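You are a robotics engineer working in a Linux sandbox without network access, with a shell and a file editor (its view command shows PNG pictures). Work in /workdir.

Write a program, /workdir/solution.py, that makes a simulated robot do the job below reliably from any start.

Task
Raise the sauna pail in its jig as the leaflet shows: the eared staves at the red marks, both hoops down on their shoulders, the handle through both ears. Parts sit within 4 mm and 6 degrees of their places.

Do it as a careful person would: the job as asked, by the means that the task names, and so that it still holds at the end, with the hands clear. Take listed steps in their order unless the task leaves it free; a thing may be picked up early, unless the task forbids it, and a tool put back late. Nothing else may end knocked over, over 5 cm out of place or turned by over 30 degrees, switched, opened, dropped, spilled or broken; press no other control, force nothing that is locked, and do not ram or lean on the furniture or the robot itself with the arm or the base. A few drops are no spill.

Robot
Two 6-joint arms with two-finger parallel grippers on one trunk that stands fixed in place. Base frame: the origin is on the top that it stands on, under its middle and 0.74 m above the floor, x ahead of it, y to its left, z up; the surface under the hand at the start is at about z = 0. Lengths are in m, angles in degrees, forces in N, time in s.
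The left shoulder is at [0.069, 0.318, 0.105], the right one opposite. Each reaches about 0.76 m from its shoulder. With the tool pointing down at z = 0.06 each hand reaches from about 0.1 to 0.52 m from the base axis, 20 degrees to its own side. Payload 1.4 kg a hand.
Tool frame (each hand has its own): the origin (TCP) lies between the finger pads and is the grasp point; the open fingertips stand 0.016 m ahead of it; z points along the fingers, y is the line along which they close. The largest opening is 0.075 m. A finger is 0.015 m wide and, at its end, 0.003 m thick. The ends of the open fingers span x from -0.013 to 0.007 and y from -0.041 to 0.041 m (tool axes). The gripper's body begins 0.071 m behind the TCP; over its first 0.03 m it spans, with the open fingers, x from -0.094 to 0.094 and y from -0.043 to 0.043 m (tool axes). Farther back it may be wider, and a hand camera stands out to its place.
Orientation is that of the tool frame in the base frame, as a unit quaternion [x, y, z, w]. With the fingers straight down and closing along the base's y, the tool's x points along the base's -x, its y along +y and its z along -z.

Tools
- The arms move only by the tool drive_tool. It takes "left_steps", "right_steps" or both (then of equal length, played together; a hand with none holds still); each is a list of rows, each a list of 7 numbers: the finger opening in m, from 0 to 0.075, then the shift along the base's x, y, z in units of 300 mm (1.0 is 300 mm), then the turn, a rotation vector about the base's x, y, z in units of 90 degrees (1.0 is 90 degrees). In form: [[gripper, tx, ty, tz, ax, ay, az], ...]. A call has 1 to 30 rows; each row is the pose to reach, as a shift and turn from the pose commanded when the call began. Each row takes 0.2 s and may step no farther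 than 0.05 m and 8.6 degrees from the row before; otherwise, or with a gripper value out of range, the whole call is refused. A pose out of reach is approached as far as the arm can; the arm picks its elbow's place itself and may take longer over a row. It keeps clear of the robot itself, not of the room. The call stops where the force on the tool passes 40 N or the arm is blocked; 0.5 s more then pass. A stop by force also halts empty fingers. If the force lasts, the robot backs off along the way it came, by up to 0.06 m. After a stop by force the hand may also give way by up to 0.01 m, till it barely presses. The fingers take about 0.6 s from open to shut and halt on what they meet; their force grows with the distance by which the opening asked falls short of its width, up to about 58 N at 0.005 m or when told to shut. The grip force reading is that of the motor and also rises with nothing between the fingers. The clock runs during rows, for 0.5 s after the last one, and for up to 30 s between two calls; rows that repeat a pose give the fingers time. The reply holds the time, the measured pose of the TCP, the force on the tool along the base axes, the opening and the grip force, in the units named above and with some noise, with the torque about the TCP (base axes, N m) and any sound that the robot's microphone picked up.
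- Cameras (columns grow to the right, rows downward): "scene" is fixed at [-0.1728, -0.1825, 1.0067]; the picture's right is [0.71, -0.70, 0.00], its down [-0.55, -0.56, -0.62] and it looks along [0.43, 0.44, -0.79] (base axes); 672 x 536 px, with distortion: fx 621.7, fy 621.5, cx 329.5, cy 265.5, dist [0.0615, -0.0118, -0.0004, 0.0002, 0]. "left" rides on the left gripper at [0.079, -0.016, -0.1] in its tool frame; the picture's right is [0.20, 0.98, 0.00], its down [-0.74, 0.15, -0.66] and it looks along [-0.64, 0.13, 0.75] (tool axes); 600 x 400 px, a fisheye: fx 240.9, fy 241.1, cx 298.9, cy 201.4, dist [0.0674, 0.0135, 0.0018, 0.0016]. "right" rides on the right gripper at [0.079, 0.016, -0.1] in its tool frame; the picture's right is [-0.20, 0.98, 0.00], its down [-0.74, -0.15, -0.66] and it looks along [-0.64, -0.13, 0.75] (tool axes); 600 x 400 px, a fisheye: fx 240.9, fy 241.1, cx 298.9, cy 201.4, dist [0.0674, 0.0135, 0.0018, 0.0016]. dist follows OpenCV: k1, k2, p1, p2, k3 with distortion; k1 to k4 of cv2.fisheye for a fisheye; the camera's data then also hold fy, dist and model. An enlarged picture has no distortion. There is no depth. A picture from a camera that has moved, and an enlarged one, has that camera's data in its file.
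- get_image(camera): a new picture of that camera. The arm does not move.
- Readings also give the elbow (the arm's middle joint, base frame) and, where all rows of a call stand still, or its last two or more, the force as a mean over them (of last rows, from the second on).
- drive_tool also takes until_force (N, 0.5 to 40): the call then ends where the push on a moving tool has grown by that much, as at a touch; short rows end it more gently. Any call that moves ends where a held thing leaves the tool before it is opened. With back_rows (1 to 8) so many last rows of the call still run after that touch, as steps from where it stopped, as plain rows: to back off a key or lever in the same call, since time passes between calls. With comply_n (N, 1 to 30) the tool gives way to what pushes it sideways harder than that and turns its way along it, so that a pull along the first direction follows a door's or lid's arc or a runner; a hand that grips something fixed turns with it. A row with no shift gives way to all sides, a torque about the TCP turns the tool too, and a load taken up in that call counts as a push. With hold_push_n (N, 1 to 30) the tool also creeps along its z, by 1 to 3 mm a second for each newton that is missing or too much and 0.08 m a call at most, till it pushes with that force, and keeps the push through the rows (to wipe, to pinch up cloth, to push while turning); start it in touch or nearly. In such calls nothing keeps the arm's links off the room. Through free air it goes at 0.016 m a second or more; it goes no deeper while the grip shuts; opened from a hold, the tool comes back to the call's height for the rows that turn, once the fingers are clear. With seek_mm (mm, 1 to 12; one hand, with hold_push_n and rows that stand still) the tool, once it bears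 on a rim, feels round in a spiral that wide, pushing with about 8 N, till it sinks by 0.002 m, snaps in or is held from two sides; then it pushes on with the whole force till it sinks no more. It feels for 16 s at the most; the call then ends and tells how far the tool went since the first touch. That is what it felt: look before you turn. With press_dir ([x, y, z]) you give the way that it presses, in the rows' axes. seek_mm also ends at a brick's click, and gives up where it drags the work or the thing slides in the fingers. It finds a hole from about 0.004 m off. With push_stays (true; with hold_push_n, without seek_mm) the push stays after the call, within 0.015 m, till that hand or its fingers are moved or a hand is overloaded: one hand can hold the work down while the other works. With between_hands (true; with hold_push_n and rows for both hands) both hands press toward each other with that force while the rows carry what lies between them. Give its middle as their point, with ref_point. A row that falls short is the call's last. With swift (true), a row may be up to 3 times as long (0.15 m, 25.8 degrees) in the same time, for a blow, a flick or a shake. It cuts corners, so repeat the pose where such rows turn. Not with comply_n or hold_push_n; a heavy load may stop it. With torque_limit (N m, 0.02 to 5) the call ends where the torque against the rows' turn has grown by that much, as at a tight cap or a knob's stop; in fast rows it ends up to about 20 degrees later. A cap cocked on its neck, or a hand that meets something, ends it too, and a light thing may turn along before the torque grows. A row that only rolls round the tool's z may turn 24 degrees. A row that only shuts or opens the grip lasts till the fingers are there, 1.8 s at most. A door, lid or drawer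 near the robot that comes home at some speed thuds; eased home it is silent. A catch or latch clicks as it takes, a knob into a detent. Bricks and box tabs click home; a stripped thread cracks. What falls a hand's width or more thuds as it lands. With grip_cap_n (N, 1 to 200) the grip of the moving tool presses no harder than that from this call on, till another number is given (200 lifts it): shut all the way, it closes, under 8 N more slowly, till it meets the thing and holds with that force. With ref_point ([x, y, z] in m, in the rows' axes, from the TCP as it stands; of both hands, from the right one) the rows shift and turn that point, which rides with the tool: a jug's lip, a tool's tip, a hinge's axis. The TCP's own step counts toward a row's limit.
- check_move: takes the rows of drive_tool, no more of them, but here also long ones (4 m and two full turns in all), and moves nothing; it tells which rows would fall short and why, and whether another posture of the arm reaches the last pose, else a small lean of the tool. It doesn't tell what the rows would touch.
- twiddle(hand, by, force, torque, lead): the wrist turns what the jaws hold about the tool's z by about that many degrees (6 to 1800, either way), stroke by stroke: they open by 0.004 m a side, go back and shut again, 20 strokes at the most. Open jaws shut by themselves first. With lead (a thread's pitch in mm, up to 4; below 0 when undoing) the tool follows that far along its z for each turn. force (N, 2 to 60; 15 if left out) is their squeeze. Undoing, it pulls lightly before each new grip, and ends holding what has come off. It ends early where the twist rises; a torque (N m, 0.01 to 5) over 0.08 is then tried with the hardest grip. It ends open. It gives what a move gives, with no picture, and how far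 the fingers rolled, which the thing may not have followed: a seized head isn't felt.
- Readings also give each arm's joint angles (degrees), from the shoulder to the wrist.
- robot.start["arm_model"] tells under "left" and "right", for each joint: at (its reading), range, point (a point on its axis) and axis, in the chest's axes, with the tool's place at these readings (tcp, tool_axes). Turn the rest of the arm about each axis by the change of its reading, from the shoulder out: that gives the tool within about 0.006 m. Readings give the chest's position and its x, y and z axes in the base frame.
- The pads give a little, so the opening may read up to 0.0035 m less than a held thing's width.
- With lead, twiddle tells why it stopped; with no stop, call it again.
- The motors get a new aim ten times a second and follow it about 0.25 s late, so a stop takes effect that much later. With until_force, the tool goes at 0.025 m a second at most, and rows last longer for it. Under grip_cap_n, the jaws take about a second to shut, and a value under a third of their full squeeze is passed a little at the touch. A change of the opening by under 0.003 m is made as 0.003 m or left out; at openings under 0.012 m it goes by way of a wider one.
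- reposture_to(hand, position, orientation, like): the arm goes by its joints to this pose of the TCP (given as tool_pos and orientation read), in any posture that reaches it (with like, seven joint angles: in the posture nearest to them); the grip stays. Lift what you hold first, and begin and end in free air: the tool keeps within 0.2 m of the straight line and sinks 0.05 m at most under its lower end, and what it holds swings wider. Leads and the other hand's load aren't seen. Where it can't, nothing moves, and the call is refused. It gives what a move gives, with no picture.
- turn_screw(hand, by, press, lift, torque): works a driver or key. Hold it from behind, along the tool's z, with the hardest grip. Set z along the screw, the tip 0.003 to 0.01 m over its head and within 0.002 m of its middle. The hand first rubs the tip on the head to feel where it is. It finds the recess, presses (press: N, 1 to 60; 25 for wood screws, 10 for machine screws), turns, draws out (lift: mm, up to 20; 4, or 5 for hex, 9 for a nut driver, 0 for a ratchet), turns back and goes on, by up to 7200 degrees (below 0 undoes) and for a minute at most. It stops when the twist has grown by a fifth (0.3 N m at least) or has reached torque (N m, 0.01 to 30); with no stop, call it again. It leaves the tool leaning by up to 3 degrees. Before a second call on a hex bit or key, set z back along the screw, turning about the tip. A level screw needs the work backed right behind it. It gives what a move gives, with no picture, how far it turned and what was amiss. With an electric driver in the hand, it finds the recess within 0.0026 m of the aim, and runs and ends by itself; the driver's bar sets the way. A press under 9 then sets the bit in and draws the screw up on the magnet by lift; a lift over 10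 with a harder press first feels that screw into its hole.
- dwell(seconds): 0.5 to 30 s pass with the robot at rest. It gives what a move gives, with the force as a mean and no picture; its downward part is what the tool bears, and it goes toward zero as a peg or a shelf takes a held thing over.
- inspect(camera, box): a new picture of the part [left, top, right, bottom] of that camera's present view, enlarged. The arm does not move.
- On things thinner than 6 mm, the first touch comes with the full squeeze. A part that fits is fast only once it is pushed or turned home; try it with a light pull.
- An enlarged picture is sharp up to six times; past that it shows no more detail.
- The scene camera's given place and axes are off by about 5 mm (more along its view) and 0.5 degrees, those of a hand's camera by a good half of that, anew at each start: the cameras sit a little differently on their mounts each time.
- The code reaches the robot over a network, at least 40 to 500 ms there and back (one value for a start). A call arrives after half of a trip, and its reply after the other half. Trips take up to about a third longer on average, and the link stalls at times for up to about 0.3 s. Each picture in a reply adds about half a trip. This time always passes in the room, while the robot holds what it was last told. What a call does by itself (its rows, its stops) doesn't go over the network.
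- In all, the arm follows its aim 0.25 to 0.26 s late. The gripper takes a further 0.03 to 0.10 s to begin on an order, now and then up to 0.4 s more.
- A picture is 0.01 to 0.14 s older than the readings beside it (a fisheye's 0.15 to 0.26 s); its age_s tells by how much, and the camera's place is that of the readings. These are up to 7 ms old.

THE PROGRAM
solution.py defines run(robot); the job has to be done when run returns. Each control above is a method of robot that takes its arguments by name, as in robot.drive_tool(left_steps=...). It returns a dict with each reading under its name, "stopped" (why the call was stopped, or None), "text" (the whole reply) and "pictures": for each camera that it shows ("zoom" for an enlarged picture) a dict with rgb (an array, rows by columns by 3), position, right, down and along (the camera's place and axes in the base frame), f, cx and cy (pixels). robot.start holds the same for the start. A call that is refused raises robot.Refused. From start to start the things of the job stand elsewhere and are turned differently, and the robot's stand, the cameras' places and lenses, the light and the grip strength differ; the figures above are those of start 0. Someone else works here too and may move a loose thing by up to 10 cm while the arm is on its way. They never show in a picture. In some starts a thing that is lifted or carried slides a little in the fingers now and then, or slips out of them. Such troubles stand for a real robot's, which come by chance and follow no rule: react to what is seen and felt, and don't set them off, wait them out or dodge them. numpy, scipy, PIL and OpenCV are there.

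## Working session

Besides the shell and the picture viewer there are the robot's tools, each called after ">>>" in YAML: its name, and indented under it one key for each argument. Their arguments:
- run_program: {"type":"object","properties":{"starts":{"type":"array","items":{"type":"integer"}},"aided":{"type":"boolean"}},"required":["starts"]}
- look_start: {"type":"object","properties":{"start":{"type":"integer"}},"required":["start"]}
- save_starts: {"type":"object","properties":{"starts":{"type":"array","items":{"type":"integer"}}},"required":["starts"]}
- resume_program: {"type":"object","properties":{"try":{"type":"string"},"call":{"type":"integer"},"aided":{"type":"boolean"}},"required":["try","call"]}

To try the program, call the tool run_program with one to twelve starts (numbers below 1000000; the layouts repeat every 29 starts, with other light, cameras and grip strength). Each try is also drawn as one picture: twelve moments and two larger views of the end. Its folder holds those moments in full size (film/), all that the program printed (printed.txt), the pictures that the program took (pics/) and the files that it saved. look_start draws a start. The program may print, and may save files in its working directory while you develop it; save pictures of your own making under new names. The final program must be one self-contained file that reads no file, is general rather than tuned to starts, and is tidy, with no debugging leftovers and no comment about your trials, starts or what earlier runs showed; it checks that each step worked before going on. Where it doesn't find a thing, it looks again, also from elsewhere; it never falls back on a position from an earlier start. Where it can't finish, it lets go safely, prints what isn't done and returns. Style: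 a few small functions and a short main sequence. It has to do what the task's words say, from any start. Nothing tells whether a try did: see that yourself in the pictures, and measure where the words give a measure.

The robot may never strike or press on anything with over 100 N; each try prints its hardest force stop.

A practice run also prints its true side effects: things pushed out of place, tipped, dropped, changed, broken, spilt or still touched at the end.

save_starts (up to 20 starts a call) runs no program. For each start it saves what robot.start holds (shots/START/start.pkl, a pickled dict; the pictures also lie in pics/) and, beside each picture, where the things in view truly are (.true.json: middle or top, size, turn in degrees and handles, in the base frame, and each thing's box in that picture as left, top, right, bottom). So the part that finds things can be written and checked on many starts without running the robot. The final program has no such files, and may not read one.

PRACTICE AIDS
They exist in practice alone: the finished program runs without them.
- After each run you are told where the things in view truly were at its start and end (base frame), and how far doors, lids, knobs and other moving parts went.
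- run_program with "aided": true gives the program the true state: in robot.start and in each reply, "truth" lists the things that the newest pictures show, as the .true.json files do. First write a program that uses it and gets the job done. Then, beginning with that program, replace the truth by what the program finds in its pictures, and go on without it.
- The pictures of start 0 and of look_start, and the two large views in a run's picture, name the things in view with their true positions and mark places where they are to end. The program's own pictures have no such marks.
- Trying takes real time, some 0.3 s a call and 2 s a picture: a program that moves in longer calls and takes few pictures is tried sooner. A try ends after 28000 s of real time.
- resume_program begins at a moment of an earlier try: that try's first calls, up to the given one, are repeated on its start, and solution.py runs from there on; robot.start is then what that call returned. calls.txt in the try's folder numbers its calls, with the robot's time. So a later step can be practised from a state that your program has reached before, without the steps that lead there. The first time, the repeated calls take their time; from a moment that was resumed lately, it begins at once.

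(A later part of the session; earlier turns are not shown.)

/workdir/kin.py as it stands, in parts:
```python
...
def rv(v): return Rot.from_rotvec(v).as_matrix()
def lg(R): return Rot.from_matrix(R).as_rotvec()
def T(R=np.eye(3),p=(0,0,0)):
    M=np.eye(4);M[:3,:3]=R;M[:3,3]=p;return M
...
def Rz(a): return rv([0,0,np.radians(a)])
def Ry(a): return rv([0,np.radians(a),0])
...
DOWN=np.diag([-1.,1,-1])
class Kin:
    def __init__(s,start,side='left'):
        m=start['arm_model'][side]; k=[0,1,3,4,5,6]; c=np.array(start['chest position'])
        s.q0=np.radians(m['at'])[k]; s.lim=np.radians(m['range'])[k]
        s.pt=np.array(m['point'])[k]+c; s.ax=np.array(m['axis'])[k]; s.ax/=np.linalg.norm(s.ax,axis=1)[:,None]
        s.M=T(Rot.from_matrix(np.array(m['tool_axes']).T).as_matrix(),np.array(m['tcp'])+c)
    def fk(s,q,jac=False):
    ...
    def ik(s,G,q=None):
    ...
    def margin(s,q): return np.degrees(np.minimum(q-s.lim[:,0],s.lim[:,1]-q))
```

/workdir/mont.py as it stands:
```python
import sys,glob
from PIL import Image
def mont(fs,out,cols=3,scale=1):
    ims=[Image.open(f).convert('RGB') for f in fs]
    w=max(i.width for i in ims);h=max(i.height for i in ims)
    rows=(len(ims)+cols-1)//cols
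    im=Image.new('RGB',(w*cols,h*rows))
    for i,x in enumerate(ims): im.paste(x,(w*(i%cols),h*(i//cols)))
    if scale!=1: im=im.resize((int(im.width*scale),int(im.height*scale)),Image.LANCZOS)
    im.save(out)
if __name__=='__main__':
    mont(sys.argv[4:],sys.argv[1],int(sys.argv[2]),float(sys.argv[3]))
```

```bash
cd /workdir; cat > dev.py <<'E'
import numpy as np, pickle, os
from kin import *
np.set_printoptions(precision=2,suppress=True,linewidth=200)
class Rec:
    def __init__(s,robot):
        s.r=robot; s.start=robot.start; s.Refused=robot.Refused; s.log=[('start',{},robot.start)]
    def __getattr__(s,n):
        f=getattr(s.r,n)
        def g(**k):
            o=f(**k); s.log.append((n,k,o)); return o
        return g
    def save(s): pickle.dump(s.log,open('log.pkl','wb'))
def pose(r,side='left'): return T(Rot.from_quat(r[side+'_orientation']).as_matrix(),r[side+'_tool_pos'])
def joints(r,side='left'): return np.radians(r[side+'_joint angles'])[[0,1,3,4,5,6]]
def diff(A,B): return np.r_[1000*(A[:3,3]-B[:3,3]),np.degrees(lg(A[:3,:3]@B[:3,:3].T))]
class Arm:
    def __init__(s,robot,side='left'):
        s.robot=robot;s.side=side;s.K=Kin(robot.start,side);s.last=robot.start;s.cmd=pose(s.last,side);s.grip=0.075
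    def rows(s,poses,**k):
        rows=[[s.grip,*((P[:3,3]-s.cmd[:3,3])/0.3),*(lg(P[:3,:3]@s.cmd[:3,:3].T)/(np.pi/2))] for P in poses]
        rows=[[float(x) for x in r] for r in rows]
        s.last=s.robot.drive_tool(**{s.side+'_steps':rows},**k); s.cmd=poses[-1]
        if s.last['stopped'] or 'reach' in s.last['text']: print('!!',s.last['stopped'],[l for l in s.last['text'].split('\n') if 'reach' in l])
        return s.last
    def play(s,poses,**k):
        for i in range(0,len(poses),30): s.rows(poses[i:i+30],**k)
    def line(s,G,v=0.03,w=6,hold=0,**k):
        d=diff(G,s.cmd);n=int(max(1,np.ceil(np.linalg.norm(d[:3])/1000/v),np.ceil(np.linalg.norm(d[3:])/w)))
        ps=[T(rv(np.radians(d[3:])*t)@s.cmd[:3,:3],s.cmd[:3,3]+d[:3]/1000*t) for t in np.arange(1,n+1)/n]
        s.play(ps+[G]*hold,**k)
    def joint(s,G,v=0.03,w=6,hold=0):
        q0,_=s.K.ik(s.cmd,joints(s.last,s.side));q1,ok=s.K.ik(G)
        if not ok or s.K.margin(q1).min()<0: print('IK!',ok,np.degrees(q1))
        n=1
        while True:
            ps=[s.K.fk(q0+(q1-q0)*t) for t in np.arange(0,n+1)/n]
            d=np.array([diff(a,b) for a,b in zip(ps[1:],ps)])
            if np.linalg.norm(d[:,:3],axis=1).max()<v*1000 and np.linalg.norm(d[:,3:],axis=1).max()<w: break
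            n+=1
        s.play(ps[1:-1]+[G]*(1+hold))
    def pose(s): return pose(s.last,s.side)
    def wait(s,t=0.5): s.last=s.robot.dwell(seconds=t)
def tool(p,psi=0,tilt=0,lean=0,az=None):
    R=Rz(psi)@Ry(-tilt)@DOWN
    if lean:
        az=np.degrees(np.arctan2(p[1]-0.3,p[0]-0.06))
        R=Rz(az)@Ry(-lean)@Rz(-az)@R
    return T(R,p)
E
cat > solution.py <<'E'
import sys; sys.path.insert(0,'/workdir')
from dev import *
def proj(c,P):
    d=np.array(P)-c['position']; x=d@c['right']/(d@c['along']); y=d@c['down']/(d@c['along'])
    return c['cx']+c['f']*x, c['cy']+c['f']*y
def run(robot):
    robot=Rec(robot)
    try: main(robot)
    finally: robot.save()
def main(robot):
    a=Arm(robot); c=robot.start['pictures']['scene']
    def report(n):
        print(n,'t',a.last['t'],diff(a.pose(),a.cmd),np.degrees(joints(a.last)),a.last['left_contact_force'])
    def zoom(P,w=70):
        u,v=proj(c,P); robot.inspect(camera='scene',box=[int(u-w),int(v-w*.8),int(u+w),int(v+w*.8)])
    a.joint(tool((0.2,0.62,0.27),0,0,35));report('up')
    for psi in (10,100):
        G=tool((0.5,0.38,0.40),psi,0,85)
        a.joint(G);report('hor');a.wait(1);report('hor')
        zoom(G[:3,3]-0.08*G[:3,2],85)
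        a.grip=0.011;a.line(G,hold=4);zoom(G[:3,3]-0.06*G[:3,2],65);robot.get_image(camera='left');a.grip=0.075
    for p,psi,tilt,lean in [((0.33,0.35,0.25),10,25,0),((0.33,0.35,0.15),0,0,0),((0.33,0.35,0.08),0,0,0),((0.33,0.35,0.15),0,0,0),((0.33,0.35,0.24),60,0,25),((0.33,0.35,0.24),-60,0,25),((0.33,0.5,0.26),90,0,35),((0.33,0.2,0.26),-90,0,35)]:
        a.joint(tool(p,psi,tilt,lean));report(p)
        for k in range(3): a.wait(0.5);report('  ')
        robot.get_image(camera='left')
        if p[2]<0.2: robot.inspect(camera='left',box=[150,0,450,200])
E
```

```text
(no output)
```

>>> run_program:
  starts: [10]

```text
start 10: the program ran to its end; ended at 75 s after 56 calls; force stops 0; side effects: none; picture: runs/006_start10/film.png
truly, at the start (base frame, m): pail bottom middle [0.575, 0.64, 0.025], turned -85.0 degrees; plain stave middle [0.226, 0.52, 0.069], turned -90.0 degrees; plain stave middle [0.278, 0.52, 0.069], turned -90.0 degrees; plain stave middle [0.33, 0.52, 0.069], turned -90.0 degrees; plain stave middle [0.382, 0.52, 0.069], turned -90.0 degrees; eared stave middle [0.434, 0.519, 0.1], turned -90.0 degrees; plain stave middle [0.226, 0.18, 0.069], turned -90.0 degrees; plain stave middle [0.278, 0.18, 0.069], turned -90.0 degrees; plain stave middle [0.33, 0.18, 0.069], turned -90.0 degrees; plain stave middle [0.382, 0.18, 0.069], turned -90.0 degrees; eared stave middle [0.434, 0.18, 0.1], turned -90.0 degrees; broad hoop middle [0.265, 0.672, 0.011], turned -87.0 degrees; narrow hoop middle [0.231, 0.0, 0.007], turned -75.0 degrees; pail handle middle [0.44, 0.025, 0.027], turned -90.0 degrees; new leather middle [0.3, -0.365, 0.008], turned -90.0 degrees; new leather middle [0.25, -0.44, 0.008], turned -90.0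 degrees
truly, at the end (base frame, m): pail bottom middle [0.575, 0.64, 0.025], turned -85.0 degrees; plain stave middle [0.226, 0.52, 0.069], turned -90.0 degrees; plain stave middle [0.278, 0.52, 0.069], turned -90.0 degrees; plain stave middle [0.33, 0.52, 0.069], turned -90.0 degrees; plain stave middle [0.382, 0.52, 0.069], turned -90.0 degrees; eared stave middle [0.434, 0.519, 0.1], turned -90.0 degrees; plain stave middle [0.226, 0.18, 0.069], turned -90.0 degrees; plain stave middle [0.278, 0.18, 0.069], turned -90.0 degrees; plain stave middle [0.33, 0.18, 0.069], turned -90.0 degrees; plain stave middle [0.382, 0.18, 0.069], turned -90.0 degrees; eared stave middle [0.434, 0.18, 0.1], turned -90.0 degrees; broad hoop middle [0.265, 0.672, 0.011], turned -87.0 degrees; narrow hoop middle [0.231, 0.0, 0.007], turned -75.0 degrees; pail handle middle [0.44, 0.025, 0.027], turned -90.0 degrees; new leather middle [0.3, -0.365, 0.008], turned -90.0 degrees; new leather middle [0.25, -0.44, 0.008], turned -90.0 degrees
7  0.34  0.57] [ -9.3  10.3 102.   68.1  89.5  -8.7] [-0.8, 0.9, 1.5]
   t 33.5 [ 1.7  -0.4   6.1  -0.46 -0.8   0.46] [ -9.3  10.3 102.1  66.9  89.5  -8.7] [-0.6, 0.1, 1.1]
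   t 34.6 [ 1.6  -0.5   6.   -0.46 -0.69  0.46] [ -9.3  10.3 102.1  66.9  89.5  -8.7] [0.6, 0.0, 0.5]
   t 35.7 [ 1.6  -0.5   5.9  -0.46 -0.69  0.46] [ -9.2  10.4 102.1  66.9  89.5  -8.7] [-0.1, -0.3, 1.1]
(0.33, 0.35, 0.15) t 37.3 [ 3.2   0.1  -3.5  -0.46 -0.69  0.46] [-9.3 10.4 88.3 80.8 89.5 -8.8] [-1.1, 0.3, -0.9]
   t 38.4 [-1.9  -1.   -2.3  -0.57  0.57  0.46] [-9.3 10.4 88.2 82.1 89.5 -8.8] [-1.6, -0.1, -0.9]
   t 39.5 [-1.8  -1.   -2.2  -0.57  0.46  0.46] [-9.3 10.4 88.2 82.1 89.5 -8.8] [-0.9, -0.3, -2.4]
   t 40.6 [-1.8  -1.   -2.1  -0.57  0.46  0.46] [-9.3 10.4 88.2 82.1 89.5 -8.8] [-1.6, 0.7, -1.5]
(0.33, 0.35, 0.24) t 43.7 [-1.9   0.2  -0.7   0.97  1.1  -1.48] [-18.3  -9.8  88.8  77.1  87.3  40.6] [2.2, -0.9, 1.3]
   t 44.8 [-1.   -0.2  -0.3   0.55  0.94 -0.47] [-18.3  -9.8  88.8  77.   87.3  41.6] [1.4, 0.2, 2.3]
   t 45.9 [-1.   -0.1  -0.4   0.55  0.94 -0.47] [-18.3  -9.8  88.8  77.   87.3  41.6] [1.3, -0.1, 2.3]
   t 47.0 [-1.1  -0.1  -0.4   0.55  0.94 -0.47] [-18.3  -9.8  88.8  77.   87.3  41.6] [0.9, 1.1, 1.6]
(0.33, 0.35, 0.24) t 52.2 [-0.8  -0.5  -2.8  -1.41  0.6   1.71] [ -0.2 -12.5  92.7  76.   93.8 -59. ] [1.1, 0.5, 2.1]
   t 53.3 [ 0.1   0.   -2.3  -0.79  0.6   0.54] [ -0.2 -12.5  92.7  75.9  93.8 -60.3] [0.9, -0.2, 0.0]
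   t 54.4 [ 0.1   0.   -2.3  -0.79  0.6   0.54] [ -0.2 -12.5  92.7  75.9  93.8 -60.3] [2.1, 0.5, 0.3]
   t 55.5 [ 0.1   0.   -2.3  -0.79  0.6   0.54] [ -0.2 -12.5  92.7  75.9  93.8 -60.3] [0.0, 0.8, 0.6]
(0.33, 0.5, 0.26) t 61.3 [-5.9  -4.   -4.3   0.19  2.04 -1.1 ] [-43.9  -6.3  85.7  67.2  86.4  45.6] [-0.7, -2.0, -2.6]
   t 62.5 [-4.2  -3.5  -2.8  -0.13  1.27 -0.56] [-44.   -6.3  85.7  66.9  86.1  46.5] [-0.5, -2.1, -0.5]
   t 63.6 [-4.2  -3.4  -2.7  -0.09  1.32 -0.37] [-44.   -6.3  85.7  66.8  86.1  46.5] [-1.1, -1.0, -1.1]
   t 64.7 [-4.2  -3.3  -2.7  -0.09  1.32 -0.37] [-44.   -6.3  85.6  66.8  86.1  46.5] [-0.4, -1.4, -0.7]
(0.33, 0.2, 0.26) t 71.3 [ 2.3  -1.8   2.1  -1.85 -0.23  1.26] [ 31.2 -17.5  95.2  66.8  95.7 -58.9] [2.1, -0.7, 1.4]
   t 72.4 [ 2.5  -1.7   2.2  -1.36 -0.23  0.47] [ 31.3 -17.5  95.2  66.9  95.7 -59.8] [1.6, 0.0, 0.8]
   t 73.5 [ 2.4  -1.7   2.2  -1.36 -0.23  0.47] [ 31.3 -17.5  95.3  66.9  95.7 -59.8] [2.2, 0.4, 1.4]
   t 74.6 [ 2.4  -1.7   2.1  -1.17 -0.21  0.44] [ 31.3 -17.5  95.3  66.9  95.7 -59.8] [1.5, -0.5, 0.8]
```

```bash
cd /workdir; cat runs/006_start10/printed.txt | head -22; ls runs/006_start10 runs/006_start10/pics/*.png; python3 mont.py v/a.png 2 1 $(ls runs/006_start10/pics/*zoom.png | head -4);  python3 mont.py v/b.png 3 1 $(ls runs/006_start10/pics/*.png | tail -n +8)
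```

```text
up t 1.8 [-0.8  -3.3  -0.2  -0.49 -0.16 -0.47] [-57.9  -4.5  82.5  67.6  94.2 -59.6] [0.4, 2.9, 2.0]
hor t 5.7 [-0.4   3.5  -4.4   0.98  1.82  0.55] [-10.4  -8.2  88.5  16.3  90.6  -1.5] [2.1, 1.4, 1.8]
hor t 7.4 [ 0.1   2.8  -3.1   0.21  1.34  0.58] [-10.4  -8.2  88.5  16.   90.6  -0.7] [1.4, 0.9, 2.4]
hor t 13.9 [ 3.9   0.3  -6.5   1.43  1.72  0.04] [-18.9 -10.9 101.5   5.9  81.8  87.1] [2.3, 0.4, 2.1]
hor t 15.6 [ 3.9   0.4  -5.1   0.38  1.34  0.26] [-18.9 -10.9 101.5   5.8  81.8  88.2] [2.5, -0.4, 2.3]
(0.33, 0.35, 0.25) t 22.5 [ 1.8  -0.9  -2.   -1.16 -1.36  1.59] [-11.   -7.4  83.6  77.7  88.9   1.1] [-2.1, 0.5, -1.9]
   t 23.6 [-1.4  -0.8  -2.6  -0.91 -0.61  0.72] [-11.   -7.4  83.6  78.4  88.9   0.1] [-2.2, 0.0, -2.6]
   t 24.7 [-1.3  -0.8  -2.5  -0.91 -0.61  0.72] [-11.   -7.4  83.6  78.4  88.9   0.1] [-1.9, 0.9, -2.7]
   t 25.8 [-1.3  -0.9  -2.4  -0.91 -0.61  0.72] [-11.   -7.3  83.6  78.4  88.9   0.1] [-1.7, 0.3, -2.5]
(0.33, 0.35, 0.15) t 27.6 [ 2.7   1.3   2.9  -0.34 -1.72  1.26] [-9.6  9.5 87.7 81.2 89.4 -8.4] [-0.1, 0.8, 0.9]
   t 28.6 [ 1.8   1.    2.7  -0.34 -1.49  0.92] [-9.6  9.5 87.7 81.4 89.4 -8.7] [0.2, -0.4, 0.7]
   t 29.8 [ 1.8   0.9   2.6  -0.34 -1.38  0.8 ] [-9.6  9.5 87.7 81.4 89.4 -8.7] [0.1, 1.0, 1.5]
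   t 30.9 [ 1.8   0.9   2.5  -0.34 -1.38  0.8 ] [-9.6  9.5 87.7 81.4 89.4 -8.7] [0.1, 0.6, 0.6]
(0.33, 0.35, 0.08) t 32.4 [-3.1  -1.2   7.   -0.57  0.34  0.57] [ -9.3  10.3 102.   68.1  89.5  -8.7] [-0.8, 0.9, 1.5]
   t 33.5 [ 1.7  -0.4   6.1  -0.46 -0.8   0.46] [ -9.3  10.3 102.1  66.9  89.5  -8.7] [-0.6, 0.1, 1.1]
   t 34.6 [ 1.6  -0.5   6.   -0.46 -0.69  0.46] [ -9.3  10.3 102.1  66.9  89.5  -8.7] [0.6, 0.0, 0.5]
   t 35.7 [ 1.6  -0.5   5.9  -0.46 -0.69  0.46] [ -9.2  10.4 102.1  66.9  89.5  -8.7] [-0.1, -0.3, 1.1]
(0.33, 0.35, 0.15) t 37.3 [ 3.2   0.1  -3.5  -0.46 -0.69  0.46] [-9.3 10.4 88.3 80.8 89.5 -8.8] [-1.1, 0.3, -0.9]
   t 38.4 [-1.9  -1.   -2.3  -0.57  0.57  0.46] [-9.3 10.4 88.2 82.1 89.5 -8.8] [-1.6, -0.1, -0.9]
   t 39.5 [-1.8  -1.   -2.2  -0.57  0.46  0.46] [-9.3 10.4 88.2 82.1 89.5 -8.8] [-0.9, -0.3, -2.4]
   t 40.6 [-1.8  -1.   -2.1  -0.57  0.46  0.46] [-9.3 10.4 88.2 82.1 89.5 -8.8] [-1.6, 0.7, -1.5]
(0.33, 0.35, 0.24) t 43.7 [-1.9   0.2  -0.7   0.97  1.1  -1.48] [-18.3  -9.8  88.8  77.1  87.3  40.6] [2.2, -0.9, 1.3]
runs/006_start10/pics/000_left.png
runs/006_start10/pics/000_right.png
runs/006_start10/pics/000_scene.png
runs/006_start10/pics/005_zoom.png
runs/006_start10/pics/007_zoom.png
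runs/006_start10/pics/008_left.png
runs/006_start10/pics/012_zoom.png
runs/006_start10/pics/014_zoom.png
runs/006_start10/pics/015_left.png
runs/006_start10/pics/021_left.png
runs/006_start10/pics/027_left.png
runs/006_start10/pics/028_zoom.png
runs/006_start10/pics/034_left.png
runs/006_start10/pics/035_zoom.png
runs/006_start10/pics/041_left.png
runs/006_start10/pics/042_zoom.png
runs/006_start10/pics/048_left.png
runs/006_start10/pics/054_left.png
runs/006_start10/pics/060_left.png
runs/006_start10/pics/066_left.png

runs/006_start10:
calls.txt
film
film.png
log.pkl
pics
printed.txt
solution.py
```

View /workdir/v/a.png

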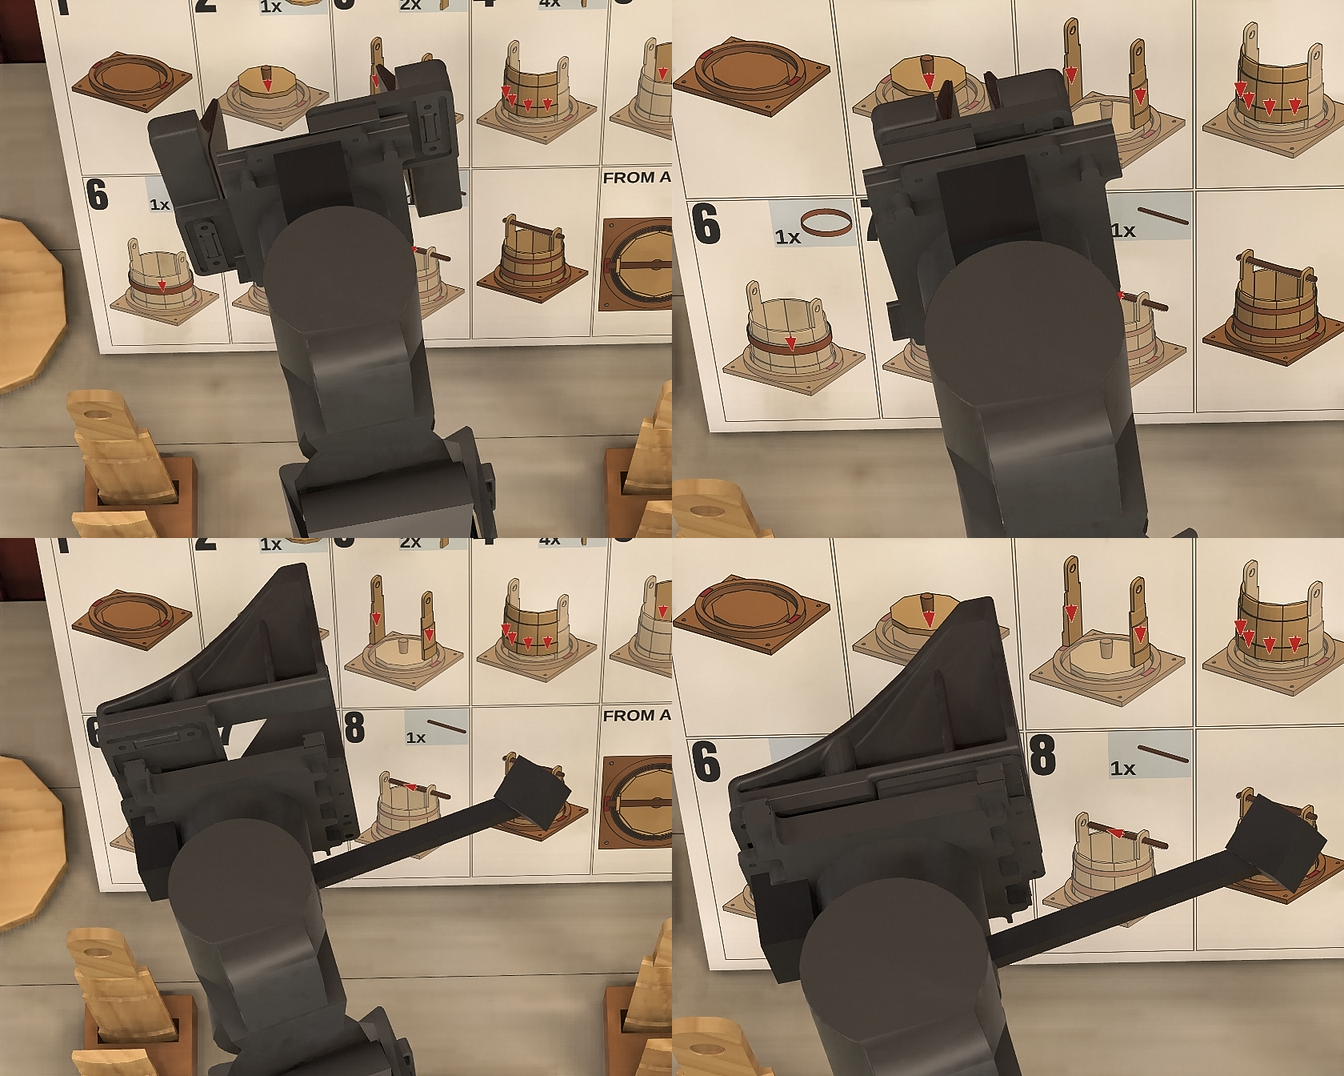

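View /workdir/v/b.png

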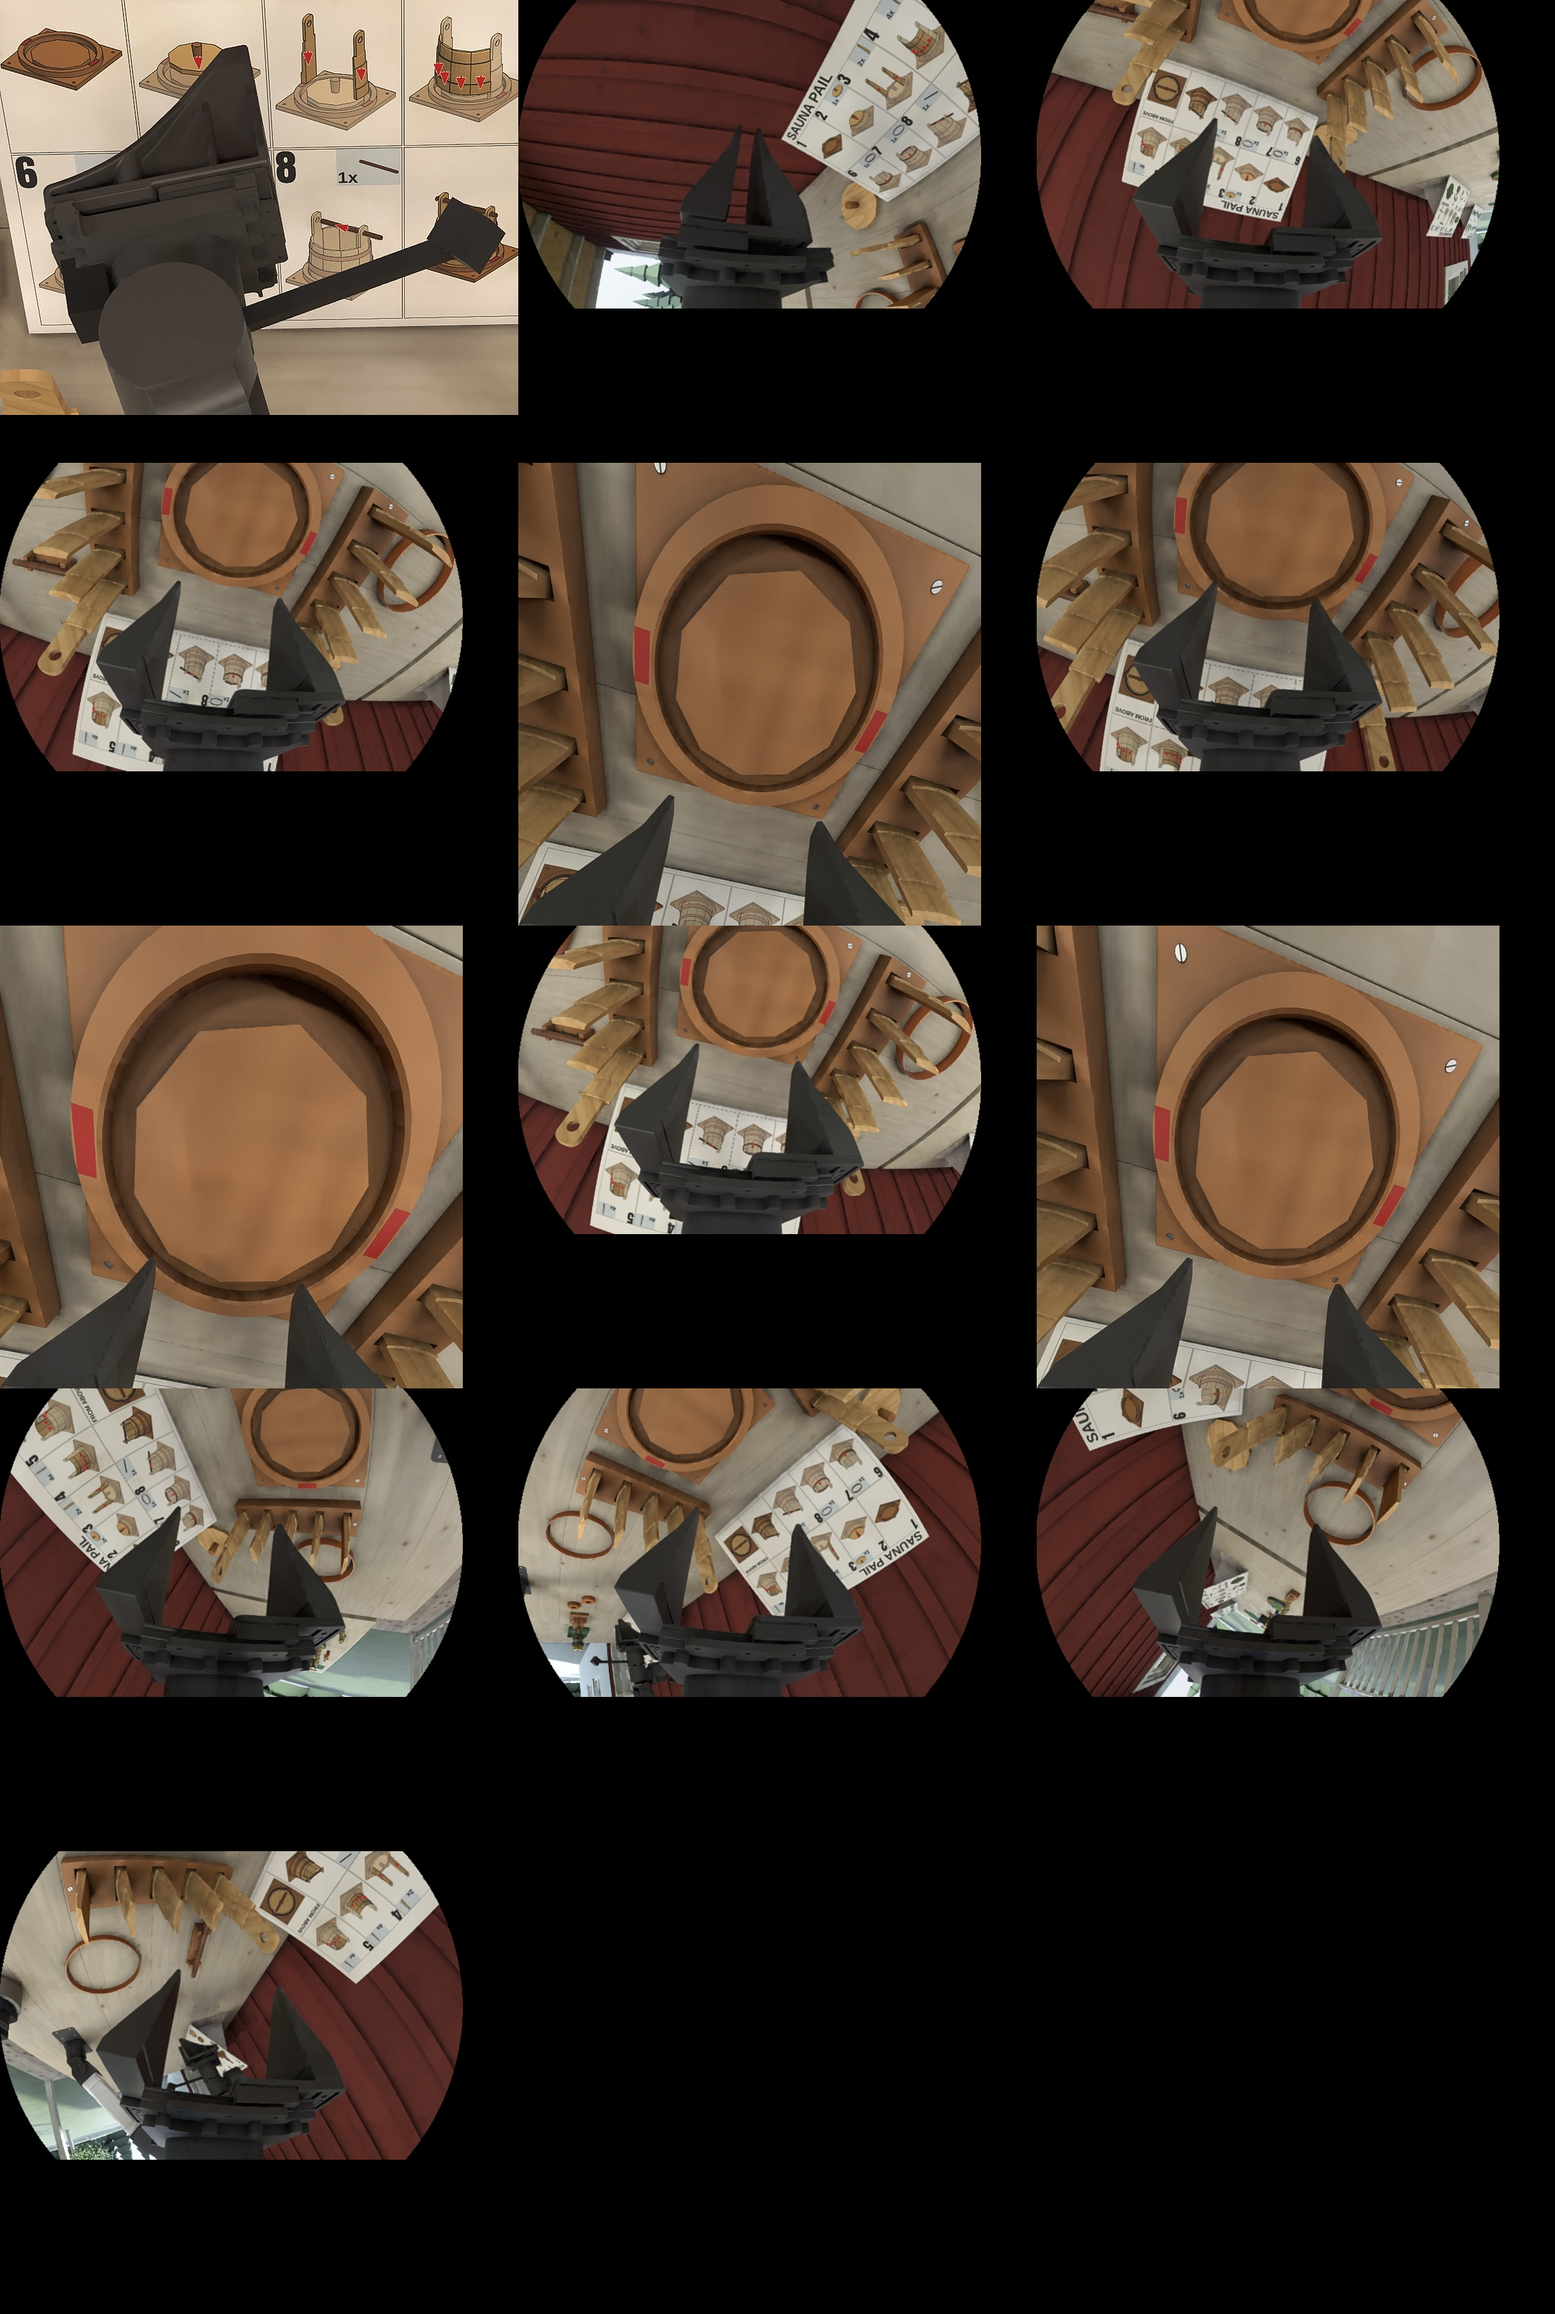

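```bash
cd /workdir; cat > vis0.py <<'E'
import numpy as np, cv2, json
from kin import *
class View:
    def __init__(s,d):
        s.d=d; s.rgb=d['rgb']; s.f=d['f']; s.fy=d.get('fy',d['f']); s.c=np.array([d['cx'],d['cy']]); s.model=d.get('model'); s.k=d.get('dist')
        s.pose=T(Rot.from_matrix(np.array([d['right'],d['down'],d['along']]).T).as_matrix(),d['position'])
        s.img=cv2.GaussianBlur(s.rgb.astype(np.float32),(0,0),0.7)
    def px(s,P):
        x,y,z=P.T
        if s.model=='fisheye':
            r=np.hypot(x,y)+1e-12;t=np.arctan2(r,z);k=s.k;t2=t*t
            g=t*(1+t2*(k[0]+t2*(k[1]+t2*(k[2]+t2*k[3]))))/r; u,v=x*g,y*g
        else:
            z=np.maximum(z,1e-4);u,v=x/z,y/z
            if s.model=='radial':
                k=s.k;r2=u*u+v*v;g=1+r2*(k[0]+r2*(k[1]+r2*k[4]))
                u,v=u*g+2*k[2]*u*v+k[3]*(r2+2*u*u),v*g+k[2]*(r2+2*v*v)+2*k[3]*u*v
        return np.stack([u*s.f,v*s.fy],-1)+s.c
    def proj(s,P,C=None):
        C=s.pose if C is None else C
        return s.px((np.atleast_2d(P)-C[:3,3])@C[:3,:3])
    def back(s,uv,z,C=None):
        C=s.pose if C is None else C
        d=C[:3,:3]@np.r_[(np.array(uv)-s.c)/s.f,1]; return C[:3,3]+d*(z-C[2,3])/d[2]
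def load(p):
    d=json.load(open(p[:-4]+'.json')); d['rgb']=cv2.imread(p)[:,:,::-1].copy(); return View(d)
E
python3 - <<'E'
from vis0 import *
np.set_printoptions(precision=4,suppress=True)
v=load('runs/004_start10/pics/006_zoom.png')
for n,uv,z in [('plate',(122,78),.008),('plate',(497,72),.008),('plate',(510,446),.008),('Ro',(125,256),.022),('Ro',(497,250),.022),('Ri',(154,256),.022),('Ri',(469,250),.022),('plat',(185,256),.016),('plat',(439,250),.016),('red',(127,226),.022),('red',(148,287),.022),('screw',(147,103),.008),('screw',(472,96),.008),('rack',(577,438),.03),('slot',(596,406),.03),('slot',(592,334),.03),('slot',(592,305),.03),('screw',(649,422),.03)]:
    print(n,v.back(uv,z))
v=load('runs/004_start10/pics/007_zoom.png')
for n,uv,z in [('rack',(123,151),.03),('rack',(262,150),.03),('slot',(146,303),.03),('slot',(263,302),.03),('slot',(146,275),.03),('slot',(150,400),.03),('cradle',(364,219),.005),('cradle',(590,215),.005),('h',(313,181),.027),('h',(659,173),.027),('blk',(375,195),.03),('blk',(402,213),.03),('blk',(375,152),.03),('blk',(590,147),.03)]:
    print(n,v.back(uv,z))
E
```

```text
plate [0.4094 0.4446 0.008 ]
plate [0.4082 0.2451 0.008 ]
plate [0.2085 0.2456 0.008 ]
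Ro [0.3096 0.4416 0.022 ]
Ro [0.3084 0.2495 0.022 ]
Ri [0.3092 0.4267 0.022 ]
Ri [0.3088 0.264  0.022 ]
plat [0.3102 0.4111 0.016 ]
plat [0.3104 0.2792 0.016 ]
red [0.3254 0.4406 0.022 ]
red [0.293  0.4298 0.022 ]
screw [0.3953 0.4313 0.008 ]
screw [0.3953 0.2589 0.008 ]
rack [0.209  0.2132 0.03  ]
slot [0.225  0.2029 0.03  ]
slot [0.262  0.2032 0.03  ]
slot [0.277  0.2026 0.03  ]
screw [0.2163 0.1765 0.03  ]
rack [0.4646 0.2106 0.03  ]
rack [0.4635 0.1372 0.03  ]
slot [0.3813 0.2021 0.03  ]
slot [0.3804 0.1413 0.03  ]
slot [0.3964 0.2014 0.03  ]
slot [0.3295 0.2023 0.03  ]
cradle [0.4322 0.0807 0.005 ]
cradle [ 0.4317 -0.0404  0.005 ]
h [0.4468 0.1108 0.027 ]
h [ 0.4471 -0.072   0.027 ]
blk [0.4374 0.0793 0.03  ]
blk [0.4272 0.0658 0.03  ]
blk [0.4611 0.0777 0.03  ]
blk [ 0.4613 -0.0359  0.03  ]
```

```bash
cd /workdir; cat > geo0.py <<'E'
from vis0 import *
from scipy.spatial import ConvexHull
from scipy.ndimage import map_coordinates
from scipy.optimize import least_squares
G0=dict(jx=.301,jy=.35,pa=.1,ph=.008,Ro=.096,Ri=.0815,rh=.022,Ap=.066,h2=.016,mr0=.084,mr1=.095,mw=.016,
        rx=.33,rl=.13,rw=.037,rkh=.03,sl=.0305,sw=.008,sx=.33,
        A=.066,R1=.081,R2=.078,R3=.075,H1=.035,H2=.095,ch=.004,R4=.073,hw=.0212,sc=.0735,ew=.015,et=.008,eh=.17,er=.009,e0=0.0)
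def seg(a,b,n=None,trim=.12):
    a=np.array(a,float);b=np.array(b,float);n=n or 8
    t=np.linspace(trim,1-trim,n)[:,None];d=(b-a)/np.linalg.norm(b-a)
    return np.hstack([a+(b-a)*t,np.tile(d,(n,1))])
def poly(pts,n=8,close=True):
    pts=list(pts);return np.vstack([seg(a,b,n) for a,b in zip(pts,pts[1:]+pts[:1] if close else pts[1:])])
def arc(R,z,a0=0,a1=360,n=72):
    a=np.radians(a0+(a1-a0)*(np.arange(n)+.5)/n);c,s=np.cos(a),np.sin(a)
    return np.c_[R*c,R*s,np.full(n,z),-s,c,0*c]
def rect(x0,x1,y0,y1,z): return [(x0,y0,z),(x1,y0,z),(x1,y1,z),(x0,y1,z)]
def xf(M,E): return np.c_[E[:,:3]@M[:3,:3].T+M[:3,3],E[:,3:]@M[:3,:3].T]
def hull(P,M=np.eye(4)):
    P=np.array(P,float)@M[:3,:3].T+M[:3,3]; return np.unique(np.round(ConvexHull(P).equations,6),axis=0)
def box(x0,x1,y0,y1,z0,z1): return rect(x0,x1,y0,y1,z0)+rect(x0,x1,y0,y1,z1)
def jig(g):
    E={}
    E['plate']=poly(rect(-g['pa'],g['pa'],-g['pa'],g['pa'],g['ph']),16)
    E['plate0']=poly(rect(-g['pa'],g['pa'],-g['pa'],g['pa'],0.0005),16)
    E['Ro']=arc(g['Ro'],g['rh']);E['Ri']=arc(g['Ri'],g['rh']);E['Ro0']=arc(g['Ro'],g['ph']);E['Ri0']=arc(g['Ri'],g['ph'])
    r=g['Ap']/np.cos(np.pi/10);a=np.radians(np.arange(10)*36)
    E['plat']=poly(np.c_[r*np.cos(a),r*np.sin(a),np.full(10,g['h2'])],6)
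    E['red']=np.vstack([poly(rect(-g['mw'],g['mw'],s*g['mr0'],s*g['mr1'],g['rh']+.0002),4) for s in(1,-1)])
    M=T(p=(g['jx'],g['jy'],0))
    S=[hull(box(-g['pa'],g['pa'],-g['pa'],g['pa'],-.01,g['ph']),M)]
    for k in range(24):
        S.append(hull([(R*np.cos(a),R*np.sin(a),z) for R in(g['Ri']+.0007,g['Ro']) for a in np.radians([15*k,15*k+15]) for z in(0,g['rh'])],M))
    S.append(hull([(r*np.cos(b),r*np.sin(b),z) for b in a for z in (0,g['h2'])],M))
    return {k:xf(M,e) for k,e in E.items()},S
def rack(g,y):
    M=T(p=(g['rx'],y,0));E={}
    E['rack']=poly(rect(-g['rl'],g['rl'],-g['rw'],g['rw'],g['rkh']),20)
    E['rack0']=poly(rect(-g['rl'],g['rl'],-g['rw'],g['rw'],0),20)
    E['slot']=np.vstack([poly(rect(x-g['sw'],x+g['sw'],-g['sl'],g['sl'],g['rkh']),4) for x in g['sx']-g['rx']+.052*np.arange(-2,3)])
    return {k:xf(M,e) for k,e in E.items()},[hull(box(-g['rl'],g['rl'],-g['rw'],g['rw'],-.01,g['rkh']),M)]
def stave(g,M,ear):
    # frame: pail axis at origin, +x outward, z from the foot
    A=g['A'];t=np.tan(np.pi/10);hw=g['hw']
    def cor(R,s,z):
        x=R*np.cos(np.pi/10)
        for i in range(4): y=hw+(x-A)*t;x=np.sqrt(R*R-y*y)
        return (x,s*y,z)
    E={};S=[];H=.125
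    E['back']=seg((A,-hw,H),(A,hw,H),8)
    E['vin']=np.vstack([seg((A,s*hw,.03),(A,s*hw,H),14,.05) for s in(1,-1)])
    E['vout']=np.vstack([seg(cor(g[R],s,z0),cor(g[R],s,z1),n) for R,z0,z1,n in(('R1',.024,g['H1'],3),('R2',g['H1']+.002,g['H2'],8),('R3',g['H2']+.002,H-g['ch'],5)) for s in(1,-1)])
    E['arcs']=np.vstack([arc(g[R],z,-16,16,8) for R,z in(('R1',g['H1']),('R2',g['H1']),('R2',g['H2']),('R3',g['H2']),('R3',H-g['ch']))])
    for R,z in(('R1',g['H1']),('R2',g['H2']),('R3',H-g['ch']),('R4',H)):
        pts=[(A,hw),(A,-hw),cor(g[R],1,0)[:2],cor(g[R],-1,0)[:2]]+[(g[R]*np.cos(a),g[R]*np.sin(a)) for a in np.radians([-9,0,9])]
        S.append(hull([(x,y,zz) for x,y in pts for zz in(0,z)],M))
    if ear:
        E['ear']=np.vstack([seg((x,s*g['ew'],.128),(x,s*g['ew'],.172),6) for s in(1,-1) for x in(A+g['e0'],A+g['e0']+g['et'])])
        c=arc(g['er'],0,n=16);E['hole']=np.c_[np.full(16,A+g['e0']+g['et']),c[:,0],c[:,1]+g['eh'],0*c[:,0],c[:,3],c[:,4]]
        S.append(hull(box(A+g['e0'],A+g['e0']+g['et'],-g['ew'],g['ew'],H,.187),M))
    return {k:xf(M,e) for k,e in E.items()},S
def world(g,staves=True):
    parts=[jig(g),rack(g,.52),rack(g,.18)]
    for y in(.52,.18):
        for k in range(5): parts.append(stave(g,T(Rz(180),(.226+.052*k+g['sc'],y,.006)),k==4))
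    E=np.vstack([e for p in parts for e in p[0].values()]);L=np.concatenate([[k]*len(e) for p in parts for k,e in p[0].items()])
    return E,L,[s for p in parts for s in p[1]]
def hidden(P,eye,S,eps=.0004):
    h=np.zeros(len(P),bool)
    for q in S:
        a=q[:,:3]@eye+q[:,3]+eps; b=(P-eye)@q[:,:3].T
        with np.errstate(all='ignore'): t=-a/b
        lo=np.where(b<0,t,0).max(1);hi=np.where(b>0,t,1).min(1)
        h|=np.maximum(lo,0)<np.minimum(hi,1)
    return h
def normals(v,E,C):
    u=v.proj(E[:,:3],C);d=v.proj(E[:,:3]+1e-4*E[:,3:],C)-u;d/=np.linalg.norm(d,axis=1)[:,None]+1e-12
    return u,np.c_[-d[:,1],d[:,0]],d
def search(v,u,n,d,w):
    s=np.arange(-w-1,w+1.01,.5);o=np.array([-2,0,2])
    p=u[:,None,None]+n[:,None,None]*s[None,:,None,None]+d[:,None,None]*o[None,None,:,None]
    p=p.reshape(len(u),-1,2).astype(np.float32)
    I=np.log(cv2.remap(v.img,p[...,0],p[...,1],cv2.INTER_LINEAR).reshape(len(u),len(s),3,3).mean(2)+25)
    gr=np.linalg.norm(I[:,2:]-I[:,:-2],axis=2);s=s[1:-1]
    pk=(gr[:,1:-1]>gr[:,2:])&(gr[:,1:-1]>=gr[:,:-2])
    sc=np.where(pk,np.minimum(gr[:,1:-1],.15)*np.exp(-.5*(s[1:-1]/(w*.7))**2),0);i=sc.argmax(1)+1;r=np.arange(len(u))
    a,b,c=gr[r,i-1],gr[r,i],gr[r,i+1]
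    return s[i]+.25*(a-c)/np.minimum(a-2*b+c,-1e-9),np.where(sc.max(1)>0,b,0)
def visible(v,E,S,C):
    u=v.proj(E[:,:3],C);h,w=v.rgb.shape[:2]
    ok=(u[:,0]>5)&(u[:,0]<w-5)&(u[:,1]>5)&(u[:,1]<h-5)&((E[:,:3]-C[:3,3])@C[:3,2]>0.01)
    i=np.where(ok)[0];i=i[~hidden(E[i,:3],C[:3,3],S)]
    dark=cv2.dilate(((v.img.max(2)-v.img.min(2)<12)&(v.img.max(2)<75)).astype(np.uint8),np.ones((7,7)))
    return i[dark[u[i,1].astype(int),u[i,0].astype(int)]==0]
def draw(v,E,S,C,k=1):
    im=cv2.resize(v.rgb[:,:,::-1],None,fx=k,fy=k,interpolation=cv2.INTER_CUBIC);i=visible(v,E,S,C)
    for p in v.proj(E[i,:3],C): cv2.circle(im,tuple(np.round(((p+.5)*k-.5)*16).astype(int)),16,(255,255,0),-1,cv2.LINE_AA,4)
    return im
def nudge(C,x,piv):
    R=rv(x[3:]);return T(R,piv-R@piv+x[:3])@C
def fitcam(vs,E,S,C,ws,piv,use=None):
    for w in ws:
        ob=[]
        for v in vs:
            i=visible(v,E,S,C)
            if use is not None: i=i[use[i]]
            if not len(i): continue
            u,n,d=normals(v,E[i],C);o,st=search(v,u,n,d,w);k=st>.04
            ob.append((v,E[i[k],:3],u[k]+n[k]*o[k,None],n[k]))
        f=lambda x:np.concatenate([((v.proj(P,nudge(C,x,piv))-t)*n).sum(1) for v,P,t,n in ob])
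        r=least_squares(f,np.zeros(6),loss='cauchy',f_scale=w/4,x_scale=.01);C=nudge(C,r.x,piv)
    return C,np.median(np.abs(r.fun)),len(r.fun)
E
python3 - <<'E'
from geo0 import *
import glob,pickle
np.set_printoptions(precision=2,suppress=True)
E,L,S=world(G0)
vs=[load(f'runs/004_start10/pics/00{k}_zoom.png') for k in (6,7,8)]
C=vs[0].pose.copy();C[:3,3]+=[-.007,.005,0]
C,m,n=fitcam(vs,E,S,C,[14,14,10,10,6,6,4,3],np.array([.3,.35,0]));print(m,n)
vs2=[load(f'runs/005_start5/pics/00{k}_zoom.png') for k in (1,2,3,4,5,6)]
C2,m,n=fitcam(vs2,E,S,vs2[0].pose,[40,40,30,30,20,14,14,10,10,6,6,4,3],np.array([.3,.35,0]));print(m,n)
cv2.imwrite('v/a.png',np.vstack([np.hstack([draw(v,E,S,C) for v in vs[:2]]),np.hstack([draw(v,E,S,C2) for v in (vs2[0],vs2[3])])]))
pickle.dump((C,C2),open('cams.pkl','wb'))
E
```

```text
0.6142149422784504 1942
1.1015403135098674 1281
```

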